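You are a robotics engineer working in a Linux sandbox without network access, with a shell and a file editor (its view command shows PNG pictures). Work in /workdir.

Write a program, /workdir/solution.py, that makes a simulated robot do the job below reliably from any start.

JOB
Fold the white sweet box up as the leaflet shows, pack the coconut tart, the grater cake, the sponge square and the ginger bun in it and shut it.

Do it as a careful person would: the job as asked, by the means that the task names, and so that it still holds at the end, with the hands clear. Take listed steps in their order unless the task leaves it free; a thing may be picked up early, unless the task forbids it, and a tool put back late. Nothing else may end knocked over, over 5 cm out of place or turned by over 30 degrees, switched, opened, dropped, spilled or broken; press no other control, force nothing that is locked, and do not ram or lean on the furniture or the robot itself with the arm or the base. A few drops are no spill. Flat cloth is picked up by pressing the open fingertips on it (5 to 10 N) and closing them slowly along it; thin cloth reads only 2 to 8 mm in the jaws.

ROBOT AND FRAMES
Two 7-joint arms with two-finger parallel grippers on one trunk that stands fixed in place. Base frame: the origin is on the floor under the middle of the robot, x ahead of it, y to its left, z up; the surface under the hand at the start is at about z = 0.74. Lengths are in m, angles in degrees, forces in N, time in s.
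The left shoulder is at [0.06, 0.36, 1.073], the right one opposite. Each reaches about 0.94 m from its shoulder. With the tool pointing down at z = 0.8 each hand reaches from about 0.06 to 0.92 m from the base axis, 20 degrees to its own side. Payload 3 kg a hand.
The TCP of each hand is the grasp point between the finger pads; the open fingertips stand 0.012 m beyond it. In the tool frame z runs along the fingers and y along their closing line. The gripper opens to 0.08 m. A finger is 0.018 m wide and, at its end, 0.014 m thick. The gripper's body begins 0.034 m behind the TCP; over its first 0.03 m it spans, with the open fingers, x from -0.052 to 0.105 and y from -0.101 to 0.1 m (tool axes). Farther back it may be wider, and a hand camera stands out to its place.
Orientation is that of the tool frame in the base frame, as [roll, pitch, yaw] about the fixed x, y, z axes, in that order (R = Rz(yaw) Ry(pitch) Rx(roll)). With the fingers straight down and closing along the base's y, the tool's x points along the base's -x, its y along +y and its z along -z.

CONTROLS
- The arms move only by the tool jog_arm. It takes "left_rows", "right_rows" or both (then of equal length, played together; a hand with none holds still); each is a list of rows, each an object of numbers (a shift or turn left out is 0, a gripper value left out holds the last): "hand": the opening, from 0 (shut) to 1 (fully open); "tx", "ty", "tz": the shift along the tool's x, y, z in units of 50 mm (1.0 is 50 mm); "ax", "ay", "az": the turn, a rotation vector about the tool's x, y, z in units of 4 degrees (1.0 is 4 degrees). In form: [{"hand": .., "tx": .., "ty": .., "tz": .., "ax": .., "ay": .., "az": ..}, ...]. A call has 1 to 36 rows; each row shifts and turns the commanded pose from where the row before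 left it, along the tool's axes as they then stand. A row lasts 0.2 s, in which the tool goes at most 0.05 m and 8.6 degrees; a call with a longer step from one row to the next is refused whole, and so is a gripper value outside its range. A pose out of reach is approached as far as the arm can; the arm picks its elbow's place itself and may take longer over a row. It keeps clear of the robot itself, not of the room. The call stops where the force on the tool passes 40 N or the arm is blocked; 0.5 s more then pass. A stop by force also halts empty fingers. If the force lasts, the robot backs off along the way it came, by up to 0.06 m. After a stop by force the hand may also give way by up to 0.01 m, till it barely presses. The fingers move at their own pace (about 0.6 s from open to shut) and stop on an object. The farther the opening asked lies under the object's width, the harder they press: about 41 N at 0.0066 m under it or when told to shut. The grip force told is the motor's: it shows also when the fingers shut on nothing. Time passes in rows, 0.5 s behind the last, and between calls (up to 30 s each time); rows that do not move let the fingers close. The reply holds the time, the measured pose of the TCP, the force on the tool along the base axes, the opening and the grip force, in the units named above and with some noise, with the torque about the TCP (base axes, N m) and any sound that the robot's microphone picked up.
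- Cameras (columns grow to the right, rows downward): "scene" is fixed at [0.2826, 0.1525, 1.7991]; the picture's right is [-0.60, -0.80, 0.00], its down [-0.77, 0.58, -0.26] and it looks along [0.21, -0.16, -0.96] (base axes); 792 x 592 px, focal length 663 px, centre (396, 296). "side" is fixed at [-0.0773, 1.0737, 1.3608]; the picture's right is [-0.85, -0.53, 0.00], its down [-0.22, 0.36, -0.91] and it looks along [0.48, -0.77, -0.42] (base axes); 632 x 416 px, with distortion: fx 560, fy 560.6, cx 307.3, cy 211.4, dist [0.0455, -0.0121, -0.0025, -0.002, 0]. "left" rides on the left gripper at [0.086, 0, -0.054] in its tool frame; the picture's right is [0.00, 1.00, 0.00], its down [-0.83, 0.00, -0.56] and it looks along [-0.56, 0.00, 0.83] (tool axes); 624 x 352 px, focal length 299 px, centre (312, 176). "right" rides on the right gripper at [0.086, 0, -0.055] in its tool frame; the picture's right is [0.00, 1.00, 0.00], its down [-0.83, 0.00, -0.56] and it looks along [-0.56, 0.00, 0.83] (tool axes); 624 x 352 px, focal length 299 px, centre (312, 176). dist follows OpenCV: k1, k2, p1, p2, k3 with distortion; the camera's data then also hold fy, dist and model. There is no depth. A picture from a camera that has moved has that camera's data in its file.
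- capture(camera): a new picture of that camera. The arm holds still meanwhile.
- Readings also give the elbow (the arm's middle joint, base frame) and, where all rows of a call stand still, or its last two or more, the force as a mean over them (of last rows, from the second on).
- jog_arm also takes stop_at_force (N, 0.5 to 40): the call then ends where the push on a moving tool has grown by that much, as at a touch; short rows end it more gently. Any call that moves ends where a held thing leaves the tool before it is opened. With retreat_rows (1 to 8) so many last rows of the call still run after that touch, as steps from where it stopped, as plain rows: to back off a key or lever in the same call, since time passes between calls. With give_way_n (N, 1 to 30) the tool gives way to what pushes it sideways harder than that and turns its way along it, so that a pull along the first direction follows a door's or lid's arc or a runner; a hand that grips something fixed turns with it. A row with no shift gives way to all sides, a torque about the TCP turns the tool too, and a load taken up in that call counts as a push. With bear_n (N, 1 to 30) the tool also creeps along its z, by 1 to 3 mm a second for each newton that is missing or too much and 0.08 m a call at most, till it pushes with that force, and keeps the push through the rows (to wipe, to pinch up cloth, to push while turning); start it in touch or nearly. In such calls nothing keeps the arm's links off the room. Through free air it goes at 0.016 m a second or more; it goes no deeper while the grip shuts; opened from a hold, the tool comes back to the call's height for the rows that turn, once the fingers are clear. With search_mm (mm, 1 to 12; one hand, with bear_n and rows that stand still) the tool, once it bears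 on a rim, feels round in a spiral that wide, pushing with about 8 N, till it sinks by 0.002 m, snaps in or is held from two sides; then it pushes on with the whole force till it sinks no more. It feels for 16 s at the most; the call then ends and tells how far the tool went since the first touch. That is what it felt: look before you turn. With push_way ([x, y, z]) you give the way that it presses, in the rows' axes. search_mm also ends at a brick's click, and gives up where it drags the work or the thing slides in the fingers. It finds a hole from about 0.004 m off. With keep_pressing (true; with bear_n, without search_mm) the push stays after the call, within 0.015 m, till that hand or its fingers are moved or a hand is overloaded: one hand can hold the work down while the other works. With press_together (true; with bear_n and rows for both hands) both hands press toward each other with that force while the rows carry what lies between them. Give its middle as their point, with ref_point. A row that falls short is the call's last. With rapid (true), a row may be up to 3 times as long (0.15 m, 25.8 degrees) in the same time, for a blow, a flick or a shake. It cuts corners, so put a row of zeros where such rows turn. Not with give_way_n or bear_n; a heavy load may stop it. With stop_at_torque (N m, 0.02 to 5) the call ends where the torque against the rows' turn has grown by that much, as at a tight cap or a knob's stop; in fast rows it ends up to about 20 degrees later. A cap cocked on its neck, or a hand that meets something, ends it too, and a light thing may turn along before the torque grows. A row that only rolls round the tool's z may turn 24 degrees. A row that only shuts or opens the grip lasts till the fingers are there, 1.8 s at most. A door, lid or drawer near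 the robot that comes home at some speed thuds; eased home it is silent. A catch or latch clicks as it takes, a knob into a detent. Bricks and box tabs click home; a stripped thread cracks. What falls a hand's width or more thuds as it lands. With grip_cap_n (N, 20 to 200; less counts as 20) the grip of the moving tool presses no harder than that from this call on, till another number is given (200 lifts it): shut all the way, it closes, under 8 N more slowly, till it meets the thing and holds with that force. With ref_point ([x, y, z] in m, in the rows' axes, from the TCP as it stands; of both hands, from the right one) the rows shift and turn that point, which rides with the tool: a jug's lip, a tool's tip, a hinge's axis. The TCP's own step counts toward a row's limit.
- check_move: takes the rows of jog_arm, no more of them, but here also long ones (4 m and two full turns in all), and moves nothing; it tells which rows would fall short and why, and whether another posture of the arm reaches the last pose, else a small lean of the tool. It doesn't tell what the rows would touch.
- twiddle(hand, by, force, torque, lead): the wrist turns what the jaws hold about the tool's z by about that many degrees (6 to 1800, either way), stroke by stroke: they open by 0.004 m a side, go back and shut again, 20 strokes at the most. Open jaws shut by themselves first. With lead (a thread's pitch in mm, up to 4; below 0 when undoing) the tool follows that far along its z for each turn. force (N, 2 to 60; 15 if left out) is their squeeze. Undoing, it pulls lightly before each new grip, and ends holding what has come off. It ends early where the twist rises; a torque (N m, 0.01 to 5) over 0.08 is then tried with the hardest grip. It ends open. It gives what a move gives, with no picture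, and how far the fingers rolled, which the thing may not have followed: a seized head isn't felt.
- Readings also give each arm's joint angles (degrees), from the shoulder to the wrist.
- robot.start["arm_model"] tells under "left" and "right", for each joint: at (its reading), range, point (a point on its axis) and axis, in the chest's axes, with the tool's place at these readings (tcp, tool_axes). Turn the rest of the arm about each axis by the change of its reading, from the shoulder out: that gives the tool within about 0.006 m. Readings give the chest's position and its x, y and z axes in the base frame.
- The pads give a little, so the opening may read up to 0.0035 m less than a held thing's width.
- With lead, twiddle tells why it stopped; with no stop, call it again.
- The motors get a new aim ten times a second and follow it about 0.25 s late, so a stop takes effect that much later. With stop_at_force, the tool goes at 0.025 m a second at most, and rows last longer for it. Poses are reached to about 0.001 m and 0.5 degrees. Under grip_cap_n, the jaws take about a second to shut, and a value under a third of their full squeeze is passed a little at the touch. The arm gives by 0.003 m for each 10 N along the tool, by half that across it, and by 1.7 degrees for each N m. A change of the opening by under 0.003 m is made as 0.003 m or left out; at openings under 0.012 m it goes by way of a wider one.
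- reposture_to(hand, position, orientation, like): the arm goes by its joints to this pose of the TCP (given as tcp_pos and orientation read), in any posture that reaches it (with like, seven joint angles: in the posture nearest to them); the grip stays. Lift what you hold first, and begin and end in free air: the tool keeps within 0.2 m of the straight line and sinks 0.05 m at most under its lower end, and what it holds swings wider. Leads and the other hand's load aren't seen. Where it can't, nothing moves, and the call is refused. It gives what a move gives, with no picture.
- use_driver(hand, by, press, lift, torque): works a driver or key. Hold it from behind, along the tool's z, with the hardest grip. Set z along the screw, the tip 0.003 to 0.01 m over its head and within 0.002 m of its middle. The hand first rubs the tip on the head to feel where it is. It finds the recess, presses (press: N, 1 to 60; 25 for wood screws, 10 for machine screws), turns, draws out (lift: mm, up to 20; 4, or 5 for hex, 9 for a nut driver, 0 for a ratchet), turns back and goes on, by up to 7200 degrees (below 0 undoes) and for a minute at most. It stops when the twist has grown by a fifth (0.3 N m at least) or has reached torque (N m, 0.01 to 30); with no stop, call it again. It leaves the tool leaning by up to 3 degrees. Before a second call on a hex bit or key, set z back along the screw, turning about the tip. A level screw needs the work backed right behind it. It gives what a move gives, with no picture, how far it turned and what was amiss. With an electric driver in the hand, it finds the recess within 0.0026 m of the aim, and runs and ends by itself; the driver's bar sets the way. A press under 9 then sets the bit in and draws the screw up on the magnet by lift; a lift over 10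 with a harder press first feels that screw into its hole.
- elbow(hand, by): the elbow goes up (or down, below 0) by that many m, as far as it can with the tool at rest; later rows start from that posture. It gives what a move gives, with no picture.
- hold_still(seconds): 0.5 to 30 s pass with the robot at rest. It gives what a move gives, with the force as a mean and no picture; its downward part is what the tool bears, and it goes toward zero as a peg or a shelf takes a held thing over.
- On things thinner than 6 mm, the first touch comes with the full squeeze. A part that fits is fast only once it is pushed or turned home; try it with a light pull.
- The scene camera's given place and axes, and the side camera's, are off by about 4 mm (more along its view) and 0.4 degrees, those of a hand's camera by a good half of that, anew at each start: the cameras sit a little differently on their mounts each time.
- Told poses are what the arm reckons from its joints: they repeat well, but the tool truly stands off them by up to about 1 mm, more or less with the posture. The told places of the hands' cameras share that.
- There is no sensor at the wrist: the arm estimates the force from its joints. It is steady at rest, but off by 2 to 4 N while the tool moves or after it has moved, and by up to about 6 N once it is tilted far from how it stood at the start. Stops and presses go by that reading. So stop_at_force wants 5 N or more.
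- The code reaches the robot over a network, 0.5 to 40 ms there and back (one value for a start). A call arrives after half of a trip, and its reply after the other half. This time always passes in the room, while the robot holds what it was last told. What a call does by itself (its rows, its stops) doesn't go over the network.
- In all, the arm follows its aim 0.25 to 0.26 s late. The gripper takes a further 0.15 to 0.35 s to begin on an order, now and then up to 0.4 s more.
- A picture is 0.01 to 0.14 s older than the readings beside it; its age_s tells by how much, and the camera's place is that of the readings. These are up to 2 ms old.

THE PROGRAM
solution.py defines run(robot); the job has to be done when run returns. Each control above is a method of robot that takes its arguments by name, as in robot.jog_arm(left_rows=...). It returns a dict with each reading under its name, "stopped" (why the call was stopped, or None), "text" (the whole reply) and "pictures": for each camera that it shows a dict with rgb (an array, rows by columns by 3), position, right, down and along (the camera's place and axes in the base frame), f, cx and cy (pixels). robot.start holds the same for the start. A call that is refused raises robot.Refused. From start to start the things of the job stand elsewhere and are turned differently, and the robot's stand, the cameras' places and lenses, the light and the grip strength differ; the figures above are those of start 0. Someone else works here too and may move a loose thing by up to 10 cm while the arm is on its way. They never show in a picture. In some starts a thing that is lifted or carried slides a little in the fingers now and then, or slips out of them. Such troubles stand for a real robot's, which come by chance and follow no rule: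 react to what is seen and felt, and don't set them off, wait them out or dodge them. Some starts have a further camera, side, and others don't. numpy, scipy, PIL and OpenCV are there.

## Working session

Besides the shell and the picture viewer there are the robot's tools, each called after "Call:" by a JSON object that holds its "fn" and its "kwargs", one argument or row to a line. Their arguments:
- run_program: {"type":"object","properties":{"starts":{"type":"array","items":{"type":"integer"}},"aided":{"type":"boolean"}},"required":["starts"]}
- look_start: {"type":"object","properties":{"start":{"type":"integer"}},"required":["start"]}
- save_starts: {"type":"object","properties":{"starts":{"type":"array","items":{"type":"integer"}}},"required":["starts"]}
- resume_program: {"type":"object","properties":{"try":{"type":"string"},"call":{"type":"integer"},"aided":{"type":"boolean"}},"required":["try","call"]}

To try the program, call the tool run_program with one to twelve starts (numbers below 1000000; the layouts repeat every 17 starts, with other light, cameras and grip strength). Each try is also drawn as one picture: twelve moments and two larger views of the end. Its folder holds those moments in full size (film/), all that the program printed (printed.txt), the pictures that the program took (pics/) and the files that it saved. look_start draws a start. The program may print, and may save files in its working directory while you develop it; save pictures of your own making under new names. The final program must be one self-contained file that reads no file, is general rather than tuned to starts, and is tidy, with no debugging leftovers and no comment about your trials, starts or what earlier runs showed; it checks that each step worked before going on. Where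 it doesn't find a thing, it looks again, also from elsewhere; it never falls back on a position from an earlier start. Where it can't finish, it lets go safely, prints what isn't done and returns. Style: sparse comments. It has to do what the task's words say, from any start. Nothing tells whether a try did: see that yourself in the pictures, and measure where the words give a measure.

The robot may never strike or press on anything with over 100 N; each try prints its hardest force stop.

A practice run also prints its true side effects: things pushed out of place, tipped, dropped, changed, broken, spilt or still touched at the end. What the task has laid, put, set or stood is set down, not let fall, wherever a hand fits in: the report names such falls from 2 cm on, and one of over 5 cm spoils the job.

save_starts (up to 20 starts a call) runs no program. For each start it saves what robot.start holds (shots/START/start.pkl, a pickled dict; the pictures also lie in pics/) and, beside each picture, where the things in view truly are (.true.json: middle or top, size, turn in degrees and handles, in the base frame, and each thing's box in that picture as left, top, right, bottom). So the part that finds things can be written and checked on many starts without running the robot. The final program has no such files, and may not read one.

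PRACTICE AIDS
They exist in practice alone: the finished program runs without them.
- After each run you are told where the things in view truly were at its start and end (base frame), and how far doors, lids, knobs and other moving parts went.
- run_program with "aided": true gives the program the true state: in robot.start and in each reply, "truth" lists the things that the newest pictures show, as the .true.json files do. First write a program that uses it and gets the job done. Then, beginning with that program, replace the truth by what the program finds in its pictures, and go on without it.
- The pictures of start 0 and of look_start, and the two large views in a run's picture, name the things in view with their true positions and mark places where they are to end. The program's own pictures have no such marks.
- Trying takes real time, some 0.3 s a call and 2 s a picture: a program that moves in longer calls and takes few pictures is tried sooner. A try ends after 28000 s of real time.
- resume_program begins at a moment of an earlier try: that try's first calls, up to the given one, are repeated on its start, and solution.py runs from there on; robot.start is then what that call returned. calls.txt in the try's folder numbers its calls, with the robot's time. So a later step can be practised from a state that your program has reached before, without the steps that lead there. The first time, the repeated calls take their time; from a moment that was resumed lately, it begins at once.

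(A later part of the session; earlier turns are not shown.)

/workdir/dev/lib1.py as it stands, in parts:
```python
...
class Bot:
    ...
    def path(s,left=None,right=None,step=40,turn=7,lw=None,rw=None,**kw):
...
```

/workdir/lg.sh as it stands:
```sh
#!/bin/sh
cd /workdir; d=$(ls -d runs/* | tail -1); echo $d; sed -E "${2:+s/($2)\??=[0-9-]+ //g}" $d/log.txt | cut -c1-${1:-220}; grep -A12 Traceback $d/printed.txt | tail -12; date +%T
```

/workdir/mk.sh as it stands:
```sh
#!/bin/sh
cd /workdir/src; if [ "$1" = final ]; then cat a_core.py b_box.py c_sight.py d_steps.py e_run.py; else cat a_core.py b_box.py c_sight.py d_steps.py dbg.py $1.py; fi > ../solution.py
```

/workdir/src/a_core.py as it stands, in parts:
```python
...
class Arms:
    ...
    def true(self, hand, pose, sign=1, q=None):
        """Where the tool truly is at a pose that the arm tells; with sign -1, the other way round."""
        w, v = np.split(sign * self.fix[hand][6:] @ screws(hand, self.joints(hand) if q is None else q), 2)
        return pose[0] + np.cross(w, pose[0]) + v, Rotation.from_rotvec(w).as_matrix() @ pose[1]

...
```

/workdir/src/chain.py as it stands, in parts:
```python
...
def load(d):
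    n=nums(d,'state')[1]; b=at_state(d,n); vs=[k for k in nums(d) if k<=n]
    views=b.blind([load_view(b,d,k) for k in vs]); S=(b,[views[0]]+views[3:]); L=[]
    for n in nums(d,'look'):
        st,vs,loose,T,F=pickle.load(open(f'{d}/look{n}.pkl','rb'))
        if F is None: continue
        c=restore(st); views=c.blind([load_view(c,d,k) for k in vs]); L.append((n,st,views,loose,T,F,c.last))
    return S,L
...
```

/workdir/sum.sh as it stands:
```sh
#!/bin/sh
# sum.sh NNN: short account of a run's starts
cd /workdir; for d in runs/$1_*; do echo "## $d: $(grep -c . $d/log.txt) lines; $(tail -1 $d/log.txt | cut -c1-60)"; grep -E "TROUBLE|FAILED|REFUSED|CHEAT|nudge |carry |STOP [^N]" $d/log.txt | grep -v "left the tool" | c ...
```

```bash
cd /workdir; ./lg.sh 170 'LS|RS|LB|RB|LF|RF|FW|WT|IW' | grep -v " path \| keep "
```

```text
runs/103_start8
487 == pack grater cake t=714
487 plan r (-3, 0, 135) room 59
  find grater cake [ 688.  -116.   -73.8] 1.0 0.95 0.03
490 sweet ('grater cake', array([  38.3, -265.9,   12. ]), array([0., 1.]), 0, 0.762, 0)
  find grater cake [ 616.  -133.    21.5] 0.79 1.0 0.06
496 plan r (1, 0, 135) room 59
  find grater cake [ 617.  -133.   -68.8] 1.0 0.95 0.03
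499 sweet ('grater cake', array([ -34.3, -257.6,   12. ]), array([0., 1.]), -1, 0.762, 0)
  find grater cake [ 616.5 -133.5   21.2] 1.0 0.96 0.02
501 sweet ('grater cake', array([ -34.9, -257.9,   12. ]), array([-0.5,  0.5]), -1, 0.762, 0)
507 take 50 50.2 0.06666666666666667
512 take 44.2 45.900000000000006 3.9
522 look rs d1 sh0.97 [562. 121.  20.] err[0.9 0.7 0.2] WT=90(81) IW=90(98) 0.4s
527 placed r[-34.  36.  24.] e[0.2 0.3 0. ] w45.5/3 BW=44 RW?=60 LID?=20 FL?=100 LW?=61 box[-1.1 -0.3  1. ] -0 t0
  find grater cake [518.6 143.8 -25. ] 1.0 0.95 0.04
530 sweet ('grater cake', array([-32.7,  36.6,   3. ]), array([0.6, 0.8]), 0, 0.753, 0)
530 == pack sponge square t=758
530 plan r (-13, 0, 135) room 59
  find sponge square [769.5 -98.5   7.5] 1.0 0.96 0.04
533 sweet ('sponge square', array([ 119.8, -277.1,   12. ]), array([1.5, 1.5]), 0, 0.762, 0)
  find sponge square [770.  -98.5   7.5] 1.0 0.97 0.03
535 sweet ('sponge square', array([ 120.2, -277.3,   12. ]), array([2. , 1.5]), 0, 0.762, 0)
541 take 51 50.6 0.13333333333333333
546 take 45.4 46.1 0.9666666666666665
551 take 42 41.9 2.0
555 jog_arm TEXT [] STOP stopped in row 1 (right hand): the held thing left the tool; the commanded pose is now the measured one
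562 look rs d1 sh0.97 [561. 122.  20.] err[-0.1  1.6 -0.1] WT=90(81) IW=90(98) 0.4s
567 placed r[ 34. -32.  24.] e[-0.3 -0.3  0.5] w41.9/2 BW=44 RW?=60 LID?=20 FL?=100 LW?=61 box[-0.5 -1.5  1. ] 0 t0
  find sponge square [606.8 102.  -25. ] 1.0 0.93 0.01
570 sweet ('sponge square', array([ 36.5, -34. ,   3. ]), array([0.8, 0. ]), 0, 0.753, 0)
570 == pack ginger bun t=804
570 plan r (140, 20, 45) room 59
  find ginger bun [848.5 -81.5 -48.8] 1.0 0.98 0.01
573 sweet ('ginger bun', array([ 201.5, -288.7,   12. ]), array([0.5, 0.5]), -12, 0.762, 0)
  find ginger bun [849. -81. -55.] 1.0 0.96 0.04
575 sweet ('ginger bun', array([ 202.2, -288.4,   12. ]), array([1., 1.]), -12, 0.762, 0)
581 take 54 54.0 0.03333333333333333
586 take 46.5 46.6 1.5666666666666667
591 take 43 43.9 3.3000000000000003
601 look rs d1 sh0.97 [562. 122.  20.] err[0.8 1.7 0.1] WT=90(81) IW=90(98) 0.3s
606 placed r[-34. -32.  23.] e[ 0.3 -0.3 -0.3] w44.1/3 BW=44 RW?=60 LID?=20 FL?=100 LW?=61 box[-1.3 -1.3  1. ] -0 t0
  find ginger bun [542.4  81.4 -72.5] 1.0 0.93 0.0
609 sweet ('ginger bun', array([-32.1, -31.1,   3. ]), array([1.4, 1.4]), 14, 0.753, 0)
609 == fold_lid_in t=848
609 make_room shut 0.1s
612 plan l (20, 0) room 115
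616 look slr d1 sh0.99 [562. 120.  20.] err[0.8 0.4 0. ] WT=90(81) BW=44(44)~1.2 LID=20(20)~1.4 RB=93(88) 1.1s
616 plan r 22 room 80
621 plan l 22 room 80
625 look slr d0 sh0.99 [562. 120.  20.] err[0.7 0.3 0.2] RB=93(88) 0.5s
628 squeezed l[ 93. 171. 168.] e[0.3 0.7 0. ] w0.0/17 r[-93. 170. 167.] e[-0.5 -0.4 -0.4] w0.0/18 BW=43 RW=88 LID=20 FL=100 LW=90 box[-0.4  0.9  1. ] -0 t0
635 set l[ 94. -31.  69.] e[0.6 0.3 1. ] w0.0/17 r[-93. -32.  69.] e[-0.3 -0.4  0.9] w0.0/18 BW?=76 RW=89 LID=73 FL=100 LW=91 box[-0.2 -1.3  1. ] -0 t0
640 look slr d2 sh0.99 [563. 118.  20.] err[ 0.5  0.4 -0.1] WT=90(81) IW=90(98) BW=91~0.6 LID=80(73)~7.9 1.0s
640 == shut_lid t=900
640 plan r 0 room 58
644 look rs d1 sh0.96 [563. 119.  20.] err[ 1.   0.8 -0.1] WT=90(81) IW=90(98) 0.3s
648 pressed r[ -0. -48.  62.] e[-0.1  0.   1.3] w0.0/17 BW?=90 RW=88 LID=91 FL=100 LW=88 box[-0.9  0.5  1. ] 0 t0
649 plan r (20, -25) room 127
652 look rs d1 sh0.99 [563. 120.  20.] err[ 0.8  0.5 -0.1] WT=90(81) IW=90(98) LID=89(91)~0.6 FL=92(100) 0.7s
655 repost right [ 20.5   0.4 -17.2 132.3  -1.   32.1 -15.7] [  4.1   0.4  -0.9 132.2  -1.6  32.3 -15.3]
END t=929 pics 33
13:02:56
```

```bash
cd /workdir; ./mk.sh t_all; echo TRIES=3 >> solution.py
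```

```text
(no output)
```

Call:
{"fn": "run_program", "kwargs": {
  "starts": [1,2,5,6,9,11],
  "aided": true
}}

```text
start 1: the program ran to its end; ended at 539 s after 333 calls; force stops 2, the hardest at 50 N; side effects: none; picture: runs/104_start1/film.png
truly, at the start (base frame, m): white sweet box middle [0.382, 0.224, 0.741], turned -16.0 degrees; coconut tart middle [0.568, -0.017, 0.762], turned -162.0 degrees; white sweet box inside top [0.383, 0.226, 0.743], turned -16.0 degrees; grater cake middle [0.593, -0.095, 0.762], turned -158.0 degrees; sponge square middle [0.619, -0.173, 0.762], turned -167.0 degrees; ginger bun middle [0.644, -0.251, 0.762], turned -162.0 degrees; leaflet middle [0.752, 0.352, 0.873], turned -87.0 degrees; white sweet box right back ear middle [0.514, 0.302, 0.741], turned to 0.0 degrees (shut 90.0, open 0.0); cooling board middle [0.606, -0.134, 0.746], turned -162.0 degrees; white sweet box right lid wing middle [0.534, 0.41, 0.741], turned to 0.0 degrees (shut 90.0, open 0.0); white sweet box right side middle [0.485, 0.195, 0.741], turned to 0.0 degrees (shut 90.0, open 0.0); white sweet box back wall middle [0.412, 0.331, 0.741], turned to -0.0 degrees (shut 90.0, open 0.0); white sweet box lid middle [0.441, 0.433, 0.741], turned to 0.0 degrees (shut 90.0, open 0.0); white sweet box lid flap middle [0.468, 0.531, 0.741], turned to 0.0 degrees (shut 90.0, open 0.0); white sweet box right front ear middle [0.454, 0.087, 0.741], turned to -0.0 degrees (shut 90.0, open 0.0); white sweet box left lid wing middle [0.349, 0.462, 0.741], turned to 0.0 degrees (shut 90.0, open 0.0)
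truly, at the end (base frame, m): white sweet box middle [0.434, 0.169, 0.742], turned -21.0 degrees; coconut tart middle [0.568, -0.017, 0.762], turned -162.0 degrees; white sweet box inside top [0.435, 0.171, 0.744], turned -21.0 degrees; grater cake middle [0.593, -0.095, 0.762], turned -158.0 degrees; sponge square middle [0.619, -0.173, 0.762], turned -167.0 degrees; ginger bun middle [0.644, -0.251, 0.762], turned -162.0 degrees; white sweet box lid flap middle [0.546, 0.467, 0.742], turned to 0.0 degrees (shut 90.0, open 0.0); white sweet box left lid wing middle [0.422, 0.409, 0.742], turned to 1.2 degrees (shut 90.0, open 0.0); white sweet box lid middle [0.511, 0.373, 0.741], turned to 0.0 degrees (shut 90.0, open 0.0)
truly, parts that move: white sweet box right back ear turns from 90 (shut) to 0 (open) degrees: 0 at the start, -28.4 to 154.8 on the way, 88.3 at the end; white sweet box right lid wing turns from 90 (shut) to 0 (open) degrees: 0 at the start, 0 to 0.5 on the way, 0.4 at the end; white sweet box right side turns from 90 (shut) to 0 (open) degrees: 0 at the start, 0 to 148.5 on the way, 85.8 at the end; white sweet box back wall turns from 90 (shut) to 0 (open) degrees: -0 at the start, -0.9 to 4 on the way, 0.4 at the end; white sweet box lid turns from 90 (shut) to 0 (open) degrees: 0 at the start, -0.3 to 0.5 on the way, 0 at the end; white sweet box lid flap turns from 90 (shut) to 0 (open) degrees: 0 at the start, 0 to 0 on the way, 0 at the end; white sweet box right front ear turns from 90 (shut) to 0 (open) degrees: -0 at the start, -28 to 107.4 on the way, 59.9 at the end; white sweet box left lid wing turns from 90 (shut) to 0 (open) degrees: 0 at the start, 0 to 1.4 on the way, 1.2 at the end
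fold_front: stopped in row 3 (right hand): the force on the tool passed its limit at 50 N (the readings are from after the stop); the commanded pose is now the measured one
fold_front: stopped in row 3 (right hand): the force on the tool passed its limit at 46 N (the readings are from after the stop); the commanded pose is now the measured one
fold_front: the card is not in the jaws
Not done: fold_front, fold_lid_parts, bend_lid, pack coconut tart, pack grater cake, pack sponge square, pack ginger bun, fold_lid_in, shut_lid

start 2: the program ran to its end; ended at 881 s after 635 calls; force stops 0; side effects: sweet bulla broken; picture: runs/104_start2/film.png
truly, at the start (base frame, m): white sweet box middle [0.517, 0.191, 0.741], turned 50.0 degrees; coconut tart middle [0.457, -0.146, 0.762], turned -87.0 degrees; white sweet box inside top [0.516, 0.192, 0.743], turned 50.0 degrees; grater cake middle [0.539, -0.142, 0.762], turned -83.0 degrees; sponge square middle [0.621, -0.139, 0.762], turned -92.0 degrees; ginger bun middle [0.703, -0.135, 0.762], turned -87.0 degrees; cooling board middle [0.58, -0.14, 0.746], turned -87.0 degrees; white sweet box right side middle [0.585, 0.272, 0.741], turned to -0.0 degrees (shut 90.0, open 0.0); white sweet box right front ear middle [0.672, 0.2, 0.741], turned to -0.0 degrees (shut 90.0, open 0.0); white sweet box right back ear middle [0.5, 0.343, 0.741], turned to 0.0 degrees (shut 90.0, open 0.0); white sweet box left front ear middle [0.536, 0.037, 0.741], turned to -0.0 degrees (shut 90.0, open 0.0); white sweet box front wall middle [0.603, 0.119, 0.741], turned to -0.0 degrees (shut 90.0, open 0.0); white sweet box back wall middle [0.432, 0.262, 0.741], turned to -0.0 degrees (shut 90.0, open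 0.0); white sweet box wall top middle [0.624, 0.102, 0.741], turned to -0.0 degrees (shut 90.0, open 0.0); leaflet middle [0.865, 0.16, 0.873], turned -100.0 degrees; white sweet box inner wall middle [0.646, 0.084, 0.741], turned to 0.0 degrees (shut 90.0, open 0.0)
truly, at the end (base frame, m): white sweet box middle [0.562, 0.116, 0.741], turned 20.0 degrees; coconut tart middle [0.584, 0.164, 0.753], turned -22.0 degrees; white sweet box inside top [0.562, 0.117, 0.743], turned 20.0 degrees; grater cake middle [0.521, 0.138, 0.753], turned 65.0 degrees; sponge square middle [0.609, 0.095, 0.753], turned 65.0 degrees; ginger bun middle [0.542, 0.072, 0.753], turned -13.0 degrees
truly, parts that move: white sweet box right side turns from 90 (shut) to 0 (open) degrees: -0 at the start, -0 to 148.3 on the way, 89.3 at the end; white sweet box right front ear turns from 90 (shut) to 0 (open) degrees: -0 at the start, -27.8 to 107.9 on the way, 89.6 at the end; white sweet box right back ear turns from 90 (shut) to 0 (open) degrees: 0 at the start, -27.9 to 154.5 on the way, 90 at the end; white sweet box left front ear turns from 90 (shut) to 0 (open) degrees: -0 at the start, -62.1 to 107.9 on the way, 89.6 at the end; white sweet box front wall turns from 90 (shut) to 0 (open) degrees: -0 at the start, -2 to 90.5 on the way, 89.5 at the end; white sweet box back wall turns from 90 (shut) to 0 (open) degrees: -0 at the start, -0.9 to 90.5 on the way, 90.5 at the end; white sweet box wall top turns from 90 (shut) to 0 (open) degrees: -0 at the start, -0.1 to 97.7 on the way, 82.2 at the end; white sweet box inner wall turns from 90 (shut) to 0 (open) degrees: 0 at the start, 0 to 109.5 on the way, 96.8 at the end
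Done.

start 5: the program ran to its end; ended at 955 s after 670 calls; force stops 1, the hardest at 45 N; side effects: none; picture: runs/104_start5/film.png
truly, at the start (base frame, m): white sweet box middle [0.615, 0.233, 0.741], turned -31.0 degrees; coconut tart middle [0.789, -0.263, 0.762], turned 23.0 degrees; white sweet box inside top [0.616, 0.235, 0.743], turned -31.0 degrees; grater cake middle [0.757, -0.187, 0.762], turned 27.0 degrees; sponge square middle [0.725, -0.112, 0.762], turned 18.0 degrees; ginger bun middle [0.693, -0.036, 0.762], turned 23.0 degrees; white sweet box back wall middle [0.672, 0.329, 0.741], turned to -0.0 degrees (shut 90.0, open 0.0); white sweet box right side middle [0.706, 0.179, 0.741], turned to 0.0 degrees (shut 90.0, open 0.0); white sweet box right back ear middle [0.763, 0.274, 0.741], turned to 0.0 degrees (shut 90.0, open 0.0); white sweet box left side middle [0.524, 0.288, 0.741], turned to 0.0 degrees (shut 90.0, open 0.0); white sweet box left back ear middle [0.581, 0.383, 0.741], turned to 0.0 degrees (shut 90.0, open 0.0); white sweet box front wall middle [0.558, 0.138, 0.741], turned to -0.0 degrees (shut 90.0, open 0.0); white sweet box lid middle [0.727, 0.42, 0.741], turned to 0.0 degrees (shut 90.0, open 0.0); white sweet box wall top middle [0.544, 0.114, 0.741], turned to -0.0 degrees (shut 90.0, open 0.0); white sweet box right front ear middle [0.648, 0.082, 0.741], turned to -0.0 degrees (shut 90.0, open 0.0); white sweet box left front ear middle [0.466, 0.191, 0.741], turned to -0.0 degrees (shut 90.0, open 0.0)
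truly, at the end (base frame, m): white sweet box middle [0.558, 0.117, 0.741], turned 21.0 degrees; coconut tart middle [0.576, 0.168, 0.753], turned 89.0 degrees; white sweet box inside top [0.558, 0.119, 0.743], turned 21.0 degrees; grater cake middle [0.51, 0.14, 0.753], turned 155.0 degrees; sponge square middle [0.601, 0.098, 0.753], turned 65.0 degrees; ginger bun middle [0.537, 0.075, 0.753], turned 89.0 degrees
truly, parts that move: white sweet box back wall turns from 90 (shut) to 0 (open) degrees: -0 at the start, -0.8 to 90.4 on the way, 90.4 at the end; white sweet box right side turns from 90 (shut) to 0 (open) degrees: 0 at the start, 0 to 147.3 on the way, 88.7 at the end; white sweet box right back ear turns from 90 (shut) to 0 (open) degrees: 0 at the start, -25.9 to 154.6 on the way, 89.1 at the end; white sweet box left side turns from 90 (shut) to 0 (open) degrees: 0 at the start, -0.1 to 157.6 on the way, 89.3 at the end; white sweet box left back ear turns from 90 (shut) to 0 (open) degrees: 0 at the start, -61.3 to 154.9 on the way, 90 at the end; white sweet box front wall turns from 90 (shut) to 0 (open) degrees: -0 at the start, -1.8 to 90.5 on the way, 89.5 at the end; white sweet box lid turns from 90 (shut) to 0 (open) degrees: 0 at the start, -6.6 to 91.1 on the way, 91.1 at the end; white sweet box wall top turns from 90 (shut) to 0 (open) degrees: -0 at the start, -0.1 to 97.6 on the way, 79.6 at the end
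fold_front: stopped in row 3 (right hand): the force on the tool passed its limit at 45 N (the readings are from after the stop); the commanded pose is now the measured one
Done.

start 6: the program ran to its end; ended at 721 s after 469 calls; force stops 2, the hardest at 40 N; side effects: none; picture: runs/104_start6/film.png
truly, at the start (base frame, m): white sweet box middle [0.603, 0.341, 0.741], turned 6.0 degrees; coconut tart middle [0.766, 0.051, 0.762], turned 108.0 degrees; white sweet box inside top [0.603, 0.343, 0.743], turned 6.0 degrees; grater cake middle [0.688, 0.025, 0.762], turned 112.0 degrees; sponge square middle [0.61, 0.0, 0.762], turned 103.0 degrees; ginger bun middle [0.532, -0.026, 0.762], turned 108.0 degrees; white sweet box left side middle [0.498, 0.33, 0.741], turned to 0.0 degrees (shut 90.0, open 0.0); white sweet box left back ear middle [0.487, 0.441, 0.741], turned to 0.0 degrees (shut 90.0, open 0.0); white sweet box left front ear middle [0.509, 0.218, 0.741], turned to -0.0 degrees (shut 90.0, open 0.0); cooling board middle [0.649, 0.013, 0.746], turned 108.0 degrees; white sweet box back wall middle [0.592, 0.452, 0.741], turned to -0.0 degrees (shut 90.0, open 0.0); white sweet box front wall middle [0.615, 0.231, 0.741], turned to -0.0 degrees (shut 90.0, open 0.0); white sweet box wall top middle [0.618, 0.203, 0.741], turned to -0.0 degrees (shut 90.0, open 0.0); white sweet box inner wall middle [0.62, 0.175, 0.741], turned to 0.0 degrees (shut 90.0, open 0.0); white sweet box left lid wing middle [0.485, 0.551, 0.741], turned to 0.0 degrees (shut 90.0, open 0.0); white sweet box right side middle [0.709, 0.352, 0.741], turned to 0.0 degrees (shut 90.0, open 0.0)
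truly, at the end (base frame, m): white sweet box middle [0.559, 0.273, 0.742], turned -20.0 degrees; coconut tart middle [0.766, 0.051, 0.762], turned 108.0 degrees; white sweet box inside top [0.56, 0.275, 0.743], turned -20.0 degrees; grater cake middle [0.688, 0.025, 0.762], turned 112.0 degrees; sponge square middle [0.61, 0.0, 0.762], turned 103.0 degrees; ginger bun middle [0.532, -0.026, 0.762], turned 108.0 degrees; white sweet box left lid wing middle [0.545, 0.513, 0.742], turned to 0.9 degrees (shut 90.0, open 0.0); white sweet box lid flap middle [0.669, 0.572, 0.742], turned to 0.1 degrees (shut 90.0, open 0.0); white sweet box lid middle [0.634, 0.477, 0.741], turned to 0.1 degrees (shut 90.0, open 0.0); white sweet box left back ear middle [0.537, 0.371, 0.767], turned to 86.9 degrees (shut 90.0, open 0.0)
truly, parts that move: white sweet box left side turns from 90 (shut) to 0 (open) degrees: 0 at the start, -0.1 to 157.7 on the way, 88.9 at the end; white sweet box left back ear turns from 90 (shut) to 0 (open) degrees: 0 at the start, -61.6 to 154.7 on the way, 86.9 at the end; white sweet box left front ear turns from 90 (shut) to 0 (open) degrees: -0 at the start, -61.2 to 113.1 on the way, 89.6 at the end; white sweet box back wall turns from 90 (shut) to 0 (open) degrees: -0 at the start, -3.1 to 4 on the way, -0.1 at the end; white sweet box front wall turns from 90 (shut) to 0 (open) degrees: -0 at the start, -2 to 95 on the way, 89.6 at the end; white sweet box wall top turns from 90 (shut) to 0 (open) degrees: -0 at the start, -0.1 to 74.6 on the way, 74.6 at the end; white sweet box inner wall turns from 90 (shut) to 0 (open) degrees: 0 at the start, 0 to 127.4 on the way, 104.3 at the end; white sweet box left lid wing turns from 90 (shut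) to 0 (open) degrees: 0 at the start, 0 to 1.4 on the way, 0.9 at the end
fold_front: the tabs do not click
fold_front: stopped in row 5 (right hand): the force on the tool passed its limit at 40 N (the readings are from after the stop); the commanded pose is now the measured one
fold_front: stopped in row 1 (right hand): the force on the tool passed its limit at 40 N (the readings are from after the stop); the commanded pose is now the measured one
Not done: fold_front, fold_lid_parts, bend_lid, pack coconut tart, pack grater cake, pack sponge square, pack ginger bun, fold_lid_in, shut_lid

start 9: the program ran to its end; ended at 882 s after 644 calls; force stops 0; side effects: sweet bulla was dropped, not set down; ginger bun was let fall 5 cm into its place; picture: runs/104_start9/film.png
truly, at the start (base frame, m): white sweet box middle [0.636, 0.156, 0.741], turned 10.0 degrees; coconut tart middle [0.817, -0.267, 0.762], turned 109.0 degrees; white sweet box inside top [0.636, 0.158, 0.743], turned 10.0 degrees; grater cake middle [0.74, -0.294, 0.762], turned 113.0 degrees; sponge square middle [0.662, -0.321, 0.762], turned 104.0 degrees; ginger bun middle [0.585, -0.348, 0.762], turned 109.0 degrees; white sweet box back wall middle [0.617, 0.266, 0.741], turned to -0.0 degrees (shut 90.0, open 0.0); white sweet box right back ear middle [0.721, 0.284, 0.741], turned to 0.0 degrees (shut 90.0, open 0.0); white sweet box right side middle [0.741, 0.175, 0.741], turned to 0.0 degrees (shut 90.0, open 0.0); white sweet box left back ear middle [0.512, 0.247, 0.741], turned to 0.0 degrees (shut 90.0, open 0.0); white sweet box left side middle [0.532, 0.138, 0.741], turned to 0.0 degrees (shut 90.0, open 0.0); white sweet box lid middle [0.598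, 0.37, 0.741], turned to 0.0 degrees (shut 90.0, open 0.0); white sweet box right lid wing middle [0.692, 0.39, 0.741], turned to 0.0 degrees (shut 90.0, open 0.0); white sweet box front wall middle [0.656, 0.047, 0.741], turned to -0.0 degrees (shut 90.0, open 0.0); white sweet box right front ear middle [0.76, 0.064, 0.741], turned to -0.0 degrees (shut 90.0, open 0.0); white sweet box left lid wing middle [0.503, 0.357, 0.741], turned to 0.0 degrees (shut 90.0, open 0.0)
truly, at the end (base frame, m): white sweet box middle [0.561, 0.117, 0.741], turned 21.0 degrees; coconut tart middle [0.58, 0.164, 0.753], turned 171.0 degrees; white sweet box inside top [0.561, 0.118, 0.743], turned 21.0 degrees; grater cake middle [0.517, 0.137, 0.753], turned -114.0 degrees; sponge square middle [0.606, 0.098, 0.753], turned -115.0 degrees; ginger bun middle [0.533, 0.069, 0.752], turned -125.0 degrees
truly, parts that move: white sweet box back wall turns from 90 (shut) to 0 (open) degrees: -0 at the start, -1.2 to 90.5 on the way, 90.5 at the end; white sweet box right back ear turns from 90 (shut) to 0 (open) degrees: 0 at the start, -27.1 to 154.1 on the way, 89.1 at the end; white sweet box right side turns from 90 (shut) to 0 (open) degrees: 0 at the start, 0 to 147.7 on the way, 89.4 at the end; white sweet box left back ear turns from 90 (shut) to 0 (open) degrees: 0 at the start, -59.1 to 153.4 on the way, 89.9 at the end; white sweet box left side turns from 90 (shut) to 0 (open) degrees: 0 at the start, -0.1 to 156.9 on the way, 89.4 at the end; white sweet box lid turns from 90 (shut) to 0 (open) degrees: 0 at the start, -3.2 to 91.8 on the way, 91.8 at the end; white sweet box right lid wing turns from 90 (shut) to 0 (open) degrees: 0 at the start, 0 to 120.6 on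 the way, 87.8 at the end; white sweet box front wall turns from 90 (shut) to 0 (open) degrees: -0 at the start, -0.5 to 90.5 on the way, 89.4 at the end
pack: the ginger bun is not between the jaws
Done.

start 11: the program ran to its end; ended at 883 s after 637 calls; force stops 0; side effects: sweet bulla broken; picture: runs/104_start11/film.png
truly, at the start (base frame, m): white sweet box middle [0.574, 0.115, 0.741], turned 11.0 degrees; coconut tart middle [0.527, -0.385, 0.762], turned -12.0 degrees; white sweet box inside top [0.573, 0.116, 0.743], turned 11.0 degrees; grater cake middle [0.544, -0.305, 0.762], turned -8.0 degrees; sponge square middle [0.562, -0.225, 0.762], turned -17.0 degrees; ginger bun middle [0.579, -0.145, 0.762], turned -12.0 degrees; cooling board middle [0.553, -0.265, 0.746], turned -12.0 degrees; white sweet box left side middle [0.469, 0.094, 0.741], turned to 0.0 degrees (shut 90.0, open 0.0); white sweet box left front ear middle [0.491, -0.016, 0.741], turned to -0.0 degrees (shut 90.0, open 0.0); white sweet box left back ear middle [0.448, 0.203, 0.741], turned to 0.0 degrees (shut 90.0, open 0.0); white sweet box front wall middle [0.595, 0.005, 0.741], turned to -0.0 degrees (shut 90.0, open 0.0); white sweet box wall top middle [0.6, -0.022, 0.741], turned to -0.0 degrees (shut 90.0, open 0.0); white sweet box inner wall middle [0.606, -0.049, 0.741], turned to 0.0 degrees (shut 90.0, open 0.0); white sweet box back wall middle [0.552, 0.224, 0.741], turned to -0.0 degrees (shut 90.0, open 0.0); white sweet box left lid wing middle [0.437, 0.313, 0.741], turned to 0.0 degrees (shut 90.0, open 0.0); white sweet box right side middle [0.678, 0.135, 0.741], turned to 0.0 degrees (shut 90.0, open 0.0)
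truly, at the end (base frame, m): white sweet box middle [0.56, 0.116, 0.741], turned 20.0 degrees; coconut tart middle [0.58, 0.163, 0.753], turned 8.0 degrees; white sweet box inside top [0.56, 0.118, 0.743], turned 20.0 degrees; grater cake middle [0.516, 0.14, 0.753], turned 155.0 degrees; sponge square middle [0.603, 0.096, 0.753], turned 154.0 degrees; ginger bun middle [0.539, 0.073, 0.753], turned 53.0 degrees
truly, parts that move: white sweet box left side turns from 90 (shut) to 0 (open) degrees: 0 at the start, -0.1 to 157 on the way, 89.3 at the end; white sweet box left front ear turns from 90 (shut) to 0 (open) degrees: -0 at the start, -58.6 to 108.3 on the way, 89.6 at the end; white sweet box left back ear turns from 90 (shut) to 0 (open) degrees: 0 at the start, -58.9 to 154.5 on the way, 90 at the end; white sweet box front wall turns from 90 (shut) to 0 (open) degrees: -0 at the start, -1.6 to 90.5 on the way, 89.4 at the end; white sweet box wall top turns from 90 (shut) to 0 (open) degrees: -0 at the start, -0.1 to 97.8 on the way, 85.1 at the end; white sweet box inner wall turns from 90 (shut) to 0 (open) degrees: 0 at the start, 0 to 104.3 on the way, 94 at the end; white sweet box back wall turns from 90 (shut) to 0 (open) degrees: -0 at the start, -0.9 to 90.5 on the way, 90.5 at the end; white sweet box left lid wing turns from 90 (shut) to 0 (open) degrees: 0 at the start, 0 to 121.5 on the way, 87.8 at the end
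Done.
```

```bash
cd /workdir; ./sum.sh 104; grep -h " over " runs/104_*/log.txt | cut -c1-150
```

```text
## runs/104_start1: 135 lines; END t=539 pics 86
91 carry [378.  222.1 -15.1] [464. 235.  16.]
151 carry [462.1 235.   15.6] [432. 165. -20.]
273 jog_arm TEXT [] STOP stopped in row 3 (right hand): the force on the tool passed its limit at 50 N (the readings are from after the stop); the commanded pose is now t
273 TROUBLE stopped in row 3 (right hand): the force on the tool passed its limit at 50 N (the readings are from after the stop); the commanded pose is now the measured o
299 jog_arm TEXT [] STOP stopped in row 3 (right hand): the force on the tool passed its limit at 46 N (the readings are from after the stop); the commanded pose is now t
299 TROUBLE stopped in row 3 (right hand): the force on the tool passed its limit at 46 N (the readings are from after the stop); the commanded pose is now the measured o
326 TROUBLE the card is not in the jaws
## runs/104_start11: 261 lines; END t=884 pics 141
206 carry [569.7 111.2  11.3] [560. 200.   4.]
423 carry [565.1 198.1   4.4] [560. 120.  20.]
## runs/104_start2: 264 lines; END t=881 pics 141
85 carry [516.9 187.   50.8] [560. 200.   4.]
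429 carry [565.  199.6   2.7] [560. 120.  20.]
## runs/104_start5: 275 lines; END t=955 pics 150
220 carry [612.4 235.  -30.3] [560. 200.   4.]
264 jog_arm TEXT [] STOP stopped in row 3 (right hand): the force on the tool passed its limit at 45 N (the readings are from after the stop); the commanded pose is now t
264 TROUBLE stopped in row 3 (right hand): the force on the tool passed its limit at 45 N (the readings are from after the stop); the commanded pose is now the measured o
466 carry [561.6 199.8   3.7] [560. 120.  20.]
## runs/104_start6: 198 lines; END t=721 pics 96
199 carry [600.5 341.9   5.7] [560. 270. -20.]
339 TROUBLE the tabs do not click
353 carry [572.6 297.2 -20.2] [560. 270. -20.]
388 jog_arm TEXT [] STOP stopped in row 5 (right hand): the force on the tool passed its limit at 40 N (the readings are from after the stop); the commanded pose is now t
388 TROUBLE stopped in row 5 (right hand): the force on the tool passed its limit at 40 N (the readings are from after the stop); the commanded pose is now the measured o
402 carry [569.9 288.3 -19.7] [560. 270. -20.]
461 jog_arm TEXT [] STOP stopped in row 1 (right hand): the force on the tool passed its limit at 40 N (the readings are from after the stop); the commanded pose is now t
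461 TROUBLE stopped in row 1 (right hand): the force on the tool passed its limit at 40 N (the readings are from after the stop); the commanded pose is now the measured o
## runs/104_start9: 263 lines; END t=882 pics 146
204 carry [636.1 154.7  10.1] [560. 200.   4.]
425 carry [563.8 199.9   4.1] [560. 120.  20.]
580 TROUBLE the ginger bun is not between the jaws
13:17:42
181 over l[60. 10. 34.] e[ 1.2 -0.2  6.7] w0.0/24 RB=-28 RS=148 RF=-28 LS=61 box[-0.6  1.5  1. ] 0 t0
203 over l[-58.  10.  28.] e[0.3 0.1 3.9] w0.0/23 RB=-11 RS=86 RF=-11 LB=-70 LS=160 LF=-70 box[1.1 0.3 1. ] 0 t0
153 over l[62. 10. 35.] e[2.7 0.2 7. ] w0.0/29 LS=61 RS=148 RB=-28 RF=-28 box[0.2 1.1 1. ] -0 t0
170 over l[-56.  10.  29.] e[ 1.5 -0.1  5.4] w0.0/30 LS=157 LF=-59 LB=-59 RS=87 RB=-11 RF=-11 box[2.3 1.  1. ] -0 t0
162 over l[61. 11. 35.] e[2.3 0.7 7. ] w0.0/24 RS=148 RF=-28 RB=-28 LS=61 box[-0.1  1.2  1. ] -0 t0
179 over l[-56.  10.  29.] e[1.8 0.4 4.8] w0.0/24 RS=87 RF=-11 RB?=-11 LF=-62 LS=158 LB=-62 box[2.1 1.5 1. ] -0 t0
167 over l[61. 10. 35.] e[ 1.8 -0.3  7.1] w0.0/32 RS=147 RB=-26 LS=61 RF=-26 box[-0.4  1.9  1. ] 0 t0
184 over l[-57.  10.  29.] e[1.3 0.5 5.3] w0.0/32 RS=86 RB=-10 LS=158 LB=-61 RF=-10 LF=-61 box[2.1 2.7 1. ] 0 t0
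146 over l[61. 10. 35.] e[ 1.8 -0.   7. ] w0.0/28 LS=68 RS=148 RB=-28 RF=-27 box[-0.8  0.8  1. ] -0 t0
163 over l[-57.  11.  29.] e[1.  0.9 5. ] w0.0/29 LS=158 LB=-62 LF=-61 RS=86 RB?=-11 RF=-10 box[1.9 0.2 1. ] -0 t0
151 over l[61. 10. 35.] e[ 2.  -0.3  7.2] w0.0/16 RB=-27 RS=148 LS=60 RF=-27 box[-0.7  2.1  1. ] -0 t0
168 over l[-57.  10.  29.] e[1.3 0.3 5.7] w0.0/16 RB=-10 RS=86 LB=-59 LS=157 RF=-10 LF=-59 box[2.3 1.9 1. ] -0 t0
```

```bash
cd /workdir; for k in 2 11 9 5; do echo "## $k"; sed -n '/== pack ginger bun/,/== fold_lid_in/p' runs/104_start$k/log.txt | sed -E 's/(LS|RS|LB|RB|LF|RF|FW|WT|IW|BW|LID|FL|RW|LW)\??=[0-9-]+(\([0-9]+\))? //g' | cut -c1-150 | grep -v "look \|find"; done
```

```text
## 2
546 == pack ginger bun t=753
546 plan r (-20, 0, 45) room 59
550 sweet ('ginger bun', array([  48.6, -286.2,   12. ]), array([1. , 1.5]), -3, 0.762, 0)
552 sweet ('ginger bun', array([  47.5, -286.3,   12. ]), array([0., 1.]), -3, 0.762, 0)
558 take 54 53.8 0.10000000000000002
559 jog_arm TEXT [] STOP stopped in row 1 (right hand): the held thing left the tool; the commanded pose is now the measured one
564 take 46.5 46.4 1.0999999999999999
565 jog_arm TEXT [] STOP stopped in row 1 (right hand): the held thing left the tool; the commanded pose is now the measured one
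570 take 43 43.0 1.2333333333333334
573 keep 43.0 1.3333333333333333
577 keep 43.0 1.2666666666666668
583 keep 43.0 1.1333333333333335
585 placed r[-34. -32.  24.] e[ 0.1 -0.   0. ] w43.0/1 box[-1.1 -0.6  1. ] 0 t0
588 sweet ('ginger bun', array([-33.7, -34.2,   3. ]), array([0.9, 0.2]), 13, 0.753, 0)
588 == fold_lid_in t=800
## 11
548 == pack ginger bun t=755
548 plan r (-20, 0, 45) room 59
551 sweet ('ginger bun', array([ -69.6, -255.9,   12. ]), array([1.5, 0.5]), 12, 0.762, 0)
553 sweet ('ginger bun', array([ -69.6, -255.9,   12. ]), array([1.5, 0.5]), 12, 0.762, 0)
559 take 54 53.900000000000006 0.03333333333333333
560 jog_arm TEXT [] STOP stopped in row 1 (right hand): the held thing left the tool; the commanded pose is now the measured one
565 take 46.5 46.4 0.7666666666666666
566 jog_arm TEXT [] STOP stopped in row 1 (right hand): the held thing left the tool; the commanded pose is now the measured one
571 take 43 43.2 1.1666666666666667
574 keep 43.2 1.5999999999999999
578 keep 43.2 1.3333333333333333
584 keep 43.2 1.3666666666666665
586 placed r[-34. -32.  25.] e[-0.1  0.3  1.4] w43.3/2 box[-0.6 -1.5  1. ] -0 t0
589 sweet ('ginger bun', array([-34., -32.,   3.]), array([1.2, 1.8]), 36, 0.753, 0)
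589 == fold_lid_in t=802
## 9
540 == pack ginger bun t=738
540 plan r (-20, 0, 45) room 59
543 sweet ('ginger bun', array([-132.2, -449.4,   12. ]), array([1.5, 0.5]), -19, 0.762, 0)
545 sweet ('ginger bun', array([-133.1, -449. ,   12. ]), array([0.5, 0.5]), -19, 0.762, 0)
551 take 54 54.6 0.03333333333333333
556 take 46.5 47.300000000000004 1.5
561 take 43 44.0 4.0
564 keep 44.0 3.6999999999999997
568 keep 43.8 2.966666666666667
569 jog_arm TEXT [] STOP stopped in row 15 (right hand): the held thing left the tool; the commanded pose is now the measured one
575 keep 42.2 0.10000000000000002
580 TROUBLE the ginger bun is not between the jaws
580 halt l[109. 361. 178.] e[-0.4 -0.8 -0. ] w0.0/15 r[-36. -32. 111.] e[-0.4 -0.3  0.8] w56.1/0 box[-0.3 -0.4  1. ] -0 t0
587 plan l (-40, 0) room 88
589 plan r (50, 0) room 221
591 repost right [ -8.4   2.   12.  118.5  -1.   57.4 -31. ] [  7.6   1.7  -4.4 118.8  -0.1  56.9 -31.7]
593 == pack ginger bun t=801
596 == fold_lid_in t=801
## 5
589 == pack ginger bun t=836
589 plan r (-20, 0, 45) room 59
592 sweet ('ginger bun', array([  74.3, -193.6,   12. ]), array([1., 0.]), -23, 0.762, 0)
594 sweet ('ginger bun', array([  75.3, -194. ,   12. ]), array([2., 0.]), -23, 0.762, 0)
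600 take 54 53.6 0.06666666666666667
605 take 46.5 47.1 2.1
608 keep 47.1 1.6666666666666667
612 keep 47.1 1.8666666666666665
618 keep 47.1 1.7333333333333334
620 placed r[-34. -32.  24.] e[-0.3 -0.3  0.1] w47.1/2 box[-0.3 -1.   1. ] -0 t0
623 sweet ('ginger bun', array([-37.5, -32.8,   3. ]), array([-1.8, -1.7]), 2, 0.753, 0)
623 == fold_lid_in t=875
```

```bash
cd /workdir; for d in runs/093_* runs/10[0-4]_*; do grep -E " (take|keep|== pack) " $d/log.txt | awk -v d=$(basename $d) '/== pack/{printf "\n%s %s: ", d, $4} / take /{printf "%s>%.1f/%.1f ", $3,$4,$5} / keep /{printf "k%.1f ", $4}'; done | grep -v ": $" | sort -k2,2 -s | cut -c1-120
```

```text
093_start7 coconut: 54>54.2/0.1 45.5>45.8/2.3 k2.1 k2.2 k2.0 
100_start2 coconut: 54>53.8/0.1 45.5>44.1/3.1 k3.4 k3.1 k3.2 
100_start4 coconut: 54>54.2/0.0 45.5>46.1/2.2 k2.3 k2.4 k2.7 
101_start0 coconut: 54>54.1/0.0 45.5>45.8/2.7 k2.2 k2.3 
101_start10 coconut: 54>54.1/0.1 45.5>46.0/2.6 k2.5 k2.3 k2.3 
101_start3 coconut: 54>54.1/0.1 45.5>45.9/2.3 k2.2 k2.4 k2.4 
101_start8 coconut: 54>54.4/0.1 45.5>46.3/1.7 k1.8 k1.8 k1.8 
104_start11 coconut: 54>54.3/0.0 45.5>45.8/2.2 k2.1 k1.6 k2.1 
104_start2 coconut: 54>54.4/0.1 45.5>46.1/2.4 k2.7 k2.3 k2.4 
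104_start5 coconut: 54>54.3/0.1 45.5>46.0/2.8 k2.4 k2.4 k2.4 
104_start9 coconut: 54>54.3/0.1 45.5>46.4/2.0 k2.4 k2.2 k2.0 
093_start7 ginger: 54>53.6/0.1 46.5>47.1/2.0 k1.4 k1.8 k1.1 
100_start2 ginger: 54>53.6/0.1 46.5>46.4/0.8 43>43.4/4.1 k1.2 k1.4 k1.4 
100_start4 ginger: 54>54.2/0.0 46.5>46.7/1.9 k2.0 k2.1 k1.6 
101_start10 ginger: 54>54.3/0.1 46.5>46.3/1.0 43>41.6/3.9 k4.1 k4.0 k4.1 
101_start3 ginger: 54>54.1/0.0 46.5>46.5/1.6 k2.4 k1.8 k1.9 
103_start8 ginger: 54>54.0/0.0 46.5>46.6/1.6 43>43.9/3.3 k3.3 k3.1 k3.2 
104_start11 ginger: 54>53.9/0.0 46.5>46.4/0.8 43>43.2/1.2 k1.6 k1.3 k1.4 
104_start2 ginger: 54>53.8/0.1 46.5>46.4/1.1 43>43.0/1.2 k1.3 k1.3 k1.1 
104_start5 ginger: 54>53.6/0.1 46.5>47.1/2.1 k1.7 k1.9 k1.7 
104_start9 ginger: 54>54.6/0.0 46.5>47.3/1.5 43>44.0/4.0 k3.7 k3.0 k0.1 
093_start7 grater: 50>50.2/0.1 44.2>44.2/0.1 40.7>41.2/3.7 k3.7 k4.0 k2.9 
100_start2 grater: 50>50.2/0.1 44.2>43.9/3.5 k4.1 k4.5 k3.7 
100_start4 grater: 50>50.5/0.1 44.2>44.4/0.0 40.7>41.2/2.7 k2.2 k2.0 k2.7 
101_start10 grater: 50>49.9/0.1 44.2>43.9/0.0 40.7>40.0/4.0 k3.7 k4.4 k3.2 
101_start3 grater: 50>49.8/0.1 44.2>43.9/0.0 40.7>41.6/3.0 k3.3 k3.1 k3.3 
101_start8 grater: 50>50.2/0.1 44.2>44.3/0.1 40.7>41.2/0.0 k0.1 
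103_start8 grater: 50>50.2/0.1 44.2>45.9/3.9 k4.3 k4.1 k2.6 
104_start11 grater: 50>49.8/0.1 44.2>43.8/0.1 40.7>39.6/2.7 k3.3 k2.7 k3.0 
104_start2 grater: 50>50.0/0.1 44.2>45.2/3.8 k3.9 k4.0 k2.8 
104_start5 grater: 50>49.8/0.1 44.2>43.7/0.1 40.7>41.4/3.8 k4.2 k4.2 k4.0 
104_start9 grater: 50>50.4/0.1 44.2>45.5/2.9 k3.6 k4.3 k3.5 
093_start7 sponge: 51>51.0/0.0 45.4>45.0/0.1 42>42.3/0.8 k0.9 k3.4 k1.5 
100_start2 sponge: 51>50.6/0.0 45.4>44.8/3.5 k3.1 k2.7 k3.0 
100_start4 sponge: 51>51.3/0.0 45.4>45.5/0.0 42>41.8/3.4 k4.0 k4.1 k2.9 
101_start10 sponge: 51>50.7/0.0 45.4>44.2/3.6 k4.0 k4.5 k4.0 
101_start3 sponge: 51>50.5/0.1 45.4>45.5/0.1 42>41.9/1.9 k2.2 k3.5 k3.1 
103_start8 sponge: 51>50.6/0.1 45.4>46.1/1.0 42>41.9/2.0 k2.0 k2.1 k2.3 
104_start11 sponge: 51>51.4/0.1 45.4>45.4/0.1 42>40.9/1.4 k1.7 k1.4 k1.8 
104_start2 sponge: 51>50.8/0.0 45.4>46.4/4.0 k4.1 k3.5 k2.8 
104_start5 sponge: 51>50.9/0.1 45.4>45.6/2.7 k2.8 k3.1 k3.7 
104_start9 sponge: 51>50.6/0.1 45.4>46.2/1.7 k3.0 k2.8 k3.4 
```

```bash
cd /workdir; python - <<'EOF'
import json,glob,pickle,cv2,numpy as np
f=sorted(glob.glob('shots/2/**/*.true.json',recursive=True))
seen={}
for g in f:
    d=json.load(open(g))
    for t in (d if isinstance(d,list) else d.get('things',d)):
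        if isinstance(t,dict) and 'box' not in t['name']: seen[t['name']]=t
for t in seen.values(): print({k:v for k,v in t.items() if k not in('box_in_picture',)})
ims=[]
for n in (550,552,588):
    r,c,p=pickle.load(open(f'runs/104_start2/v{n}.pkl','rb')); ims.append(cv2.imdecode(p['rgb'],1)[...,::-1])
import os
print(sorted(int(x[1:-4]) for x in os.listdir('runs/104_start2') if x[0]=='v')[-28:])
r,c,p=pickle.load(open(f'runs/104_start2/v579.pkl','rb')) if os.path.exists('runs/104_start2/v579.pkl') else pickle.load(open(f'runs/104_start2/v578.pkl','rb'))
ims.append(cv2.imdecode(p['rgb'],1)[...,::-1])
ims=[cv2.resize(i,(624,352)) for i in ims]
cv2.imwrite('/tmp/m.png',np.vstack([np.hstack(ims[:2]),np.hstack(ims[2:])]))
EOF
```

```text
{'name': 'coconut tart', 'centre': [0.457, -0.146, 0.762], 'size': [0.052, 0.052, 0.02], 'yaw': -87.0, 'tilt': 0, 'foot_top_z': [0.752, 0.772], 'box': [377, 196, 398, 208]}
{'name': 'grater cake', 'centre': [0.539, -0.142, 0.762], 'size': [0.046, 0.042, 0.02], 'yaw': -83.0, 'tilt': 0, 'foot_top_z': [0.752, 0.772], 'box': [350, 191, 370, 204]}
{'name': 'sponge square', 'centre': [0.621, -0.139, 0.762], 'size': [0.047, 0.044, 0.02], 'yaw': -92.0, 'tilt': 0, 'foot_top_z': [0.752, 0.772], 'box': [323, 186, 345, 199]}
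{'name': 'ginger bun', 'centre': [0.703, -0.135, 0.762], 'size': [0.052, 0.052, 0.02], 'yaw': -87.0, 'tilt': 0, 'foot_top_z': [0.752, 0.772], 'box': [300, 184, 318, 194]}
{'name': 'cooling board', 'centre': [0.58, -0.14, 0.746], 'size': [0.095, 0.325, 0.012], 'yaw': -87.0, 'tilt': 0, 'foot_top_z': [0.74, 0.752], 'box': [289, 188, 407, 217]}
{'name': 'leaflet', 'centre': [0.865, 0.16, 0.873], 'size': [0.42, 0.193, 0.265], 'yaw': -100.0, 'tilt': 0, 'foot_top_z': [0.74, 1.005], 'box': [100, 102, 280, 247]}
[480, 482, 502, 503, 511, 514, 516, 537, 538, 546, 550, 552, 579, 580, 588, 592, 593, 594, 601, 602, 603, 616, 617, 618, 622, 623, 630, 631]
```

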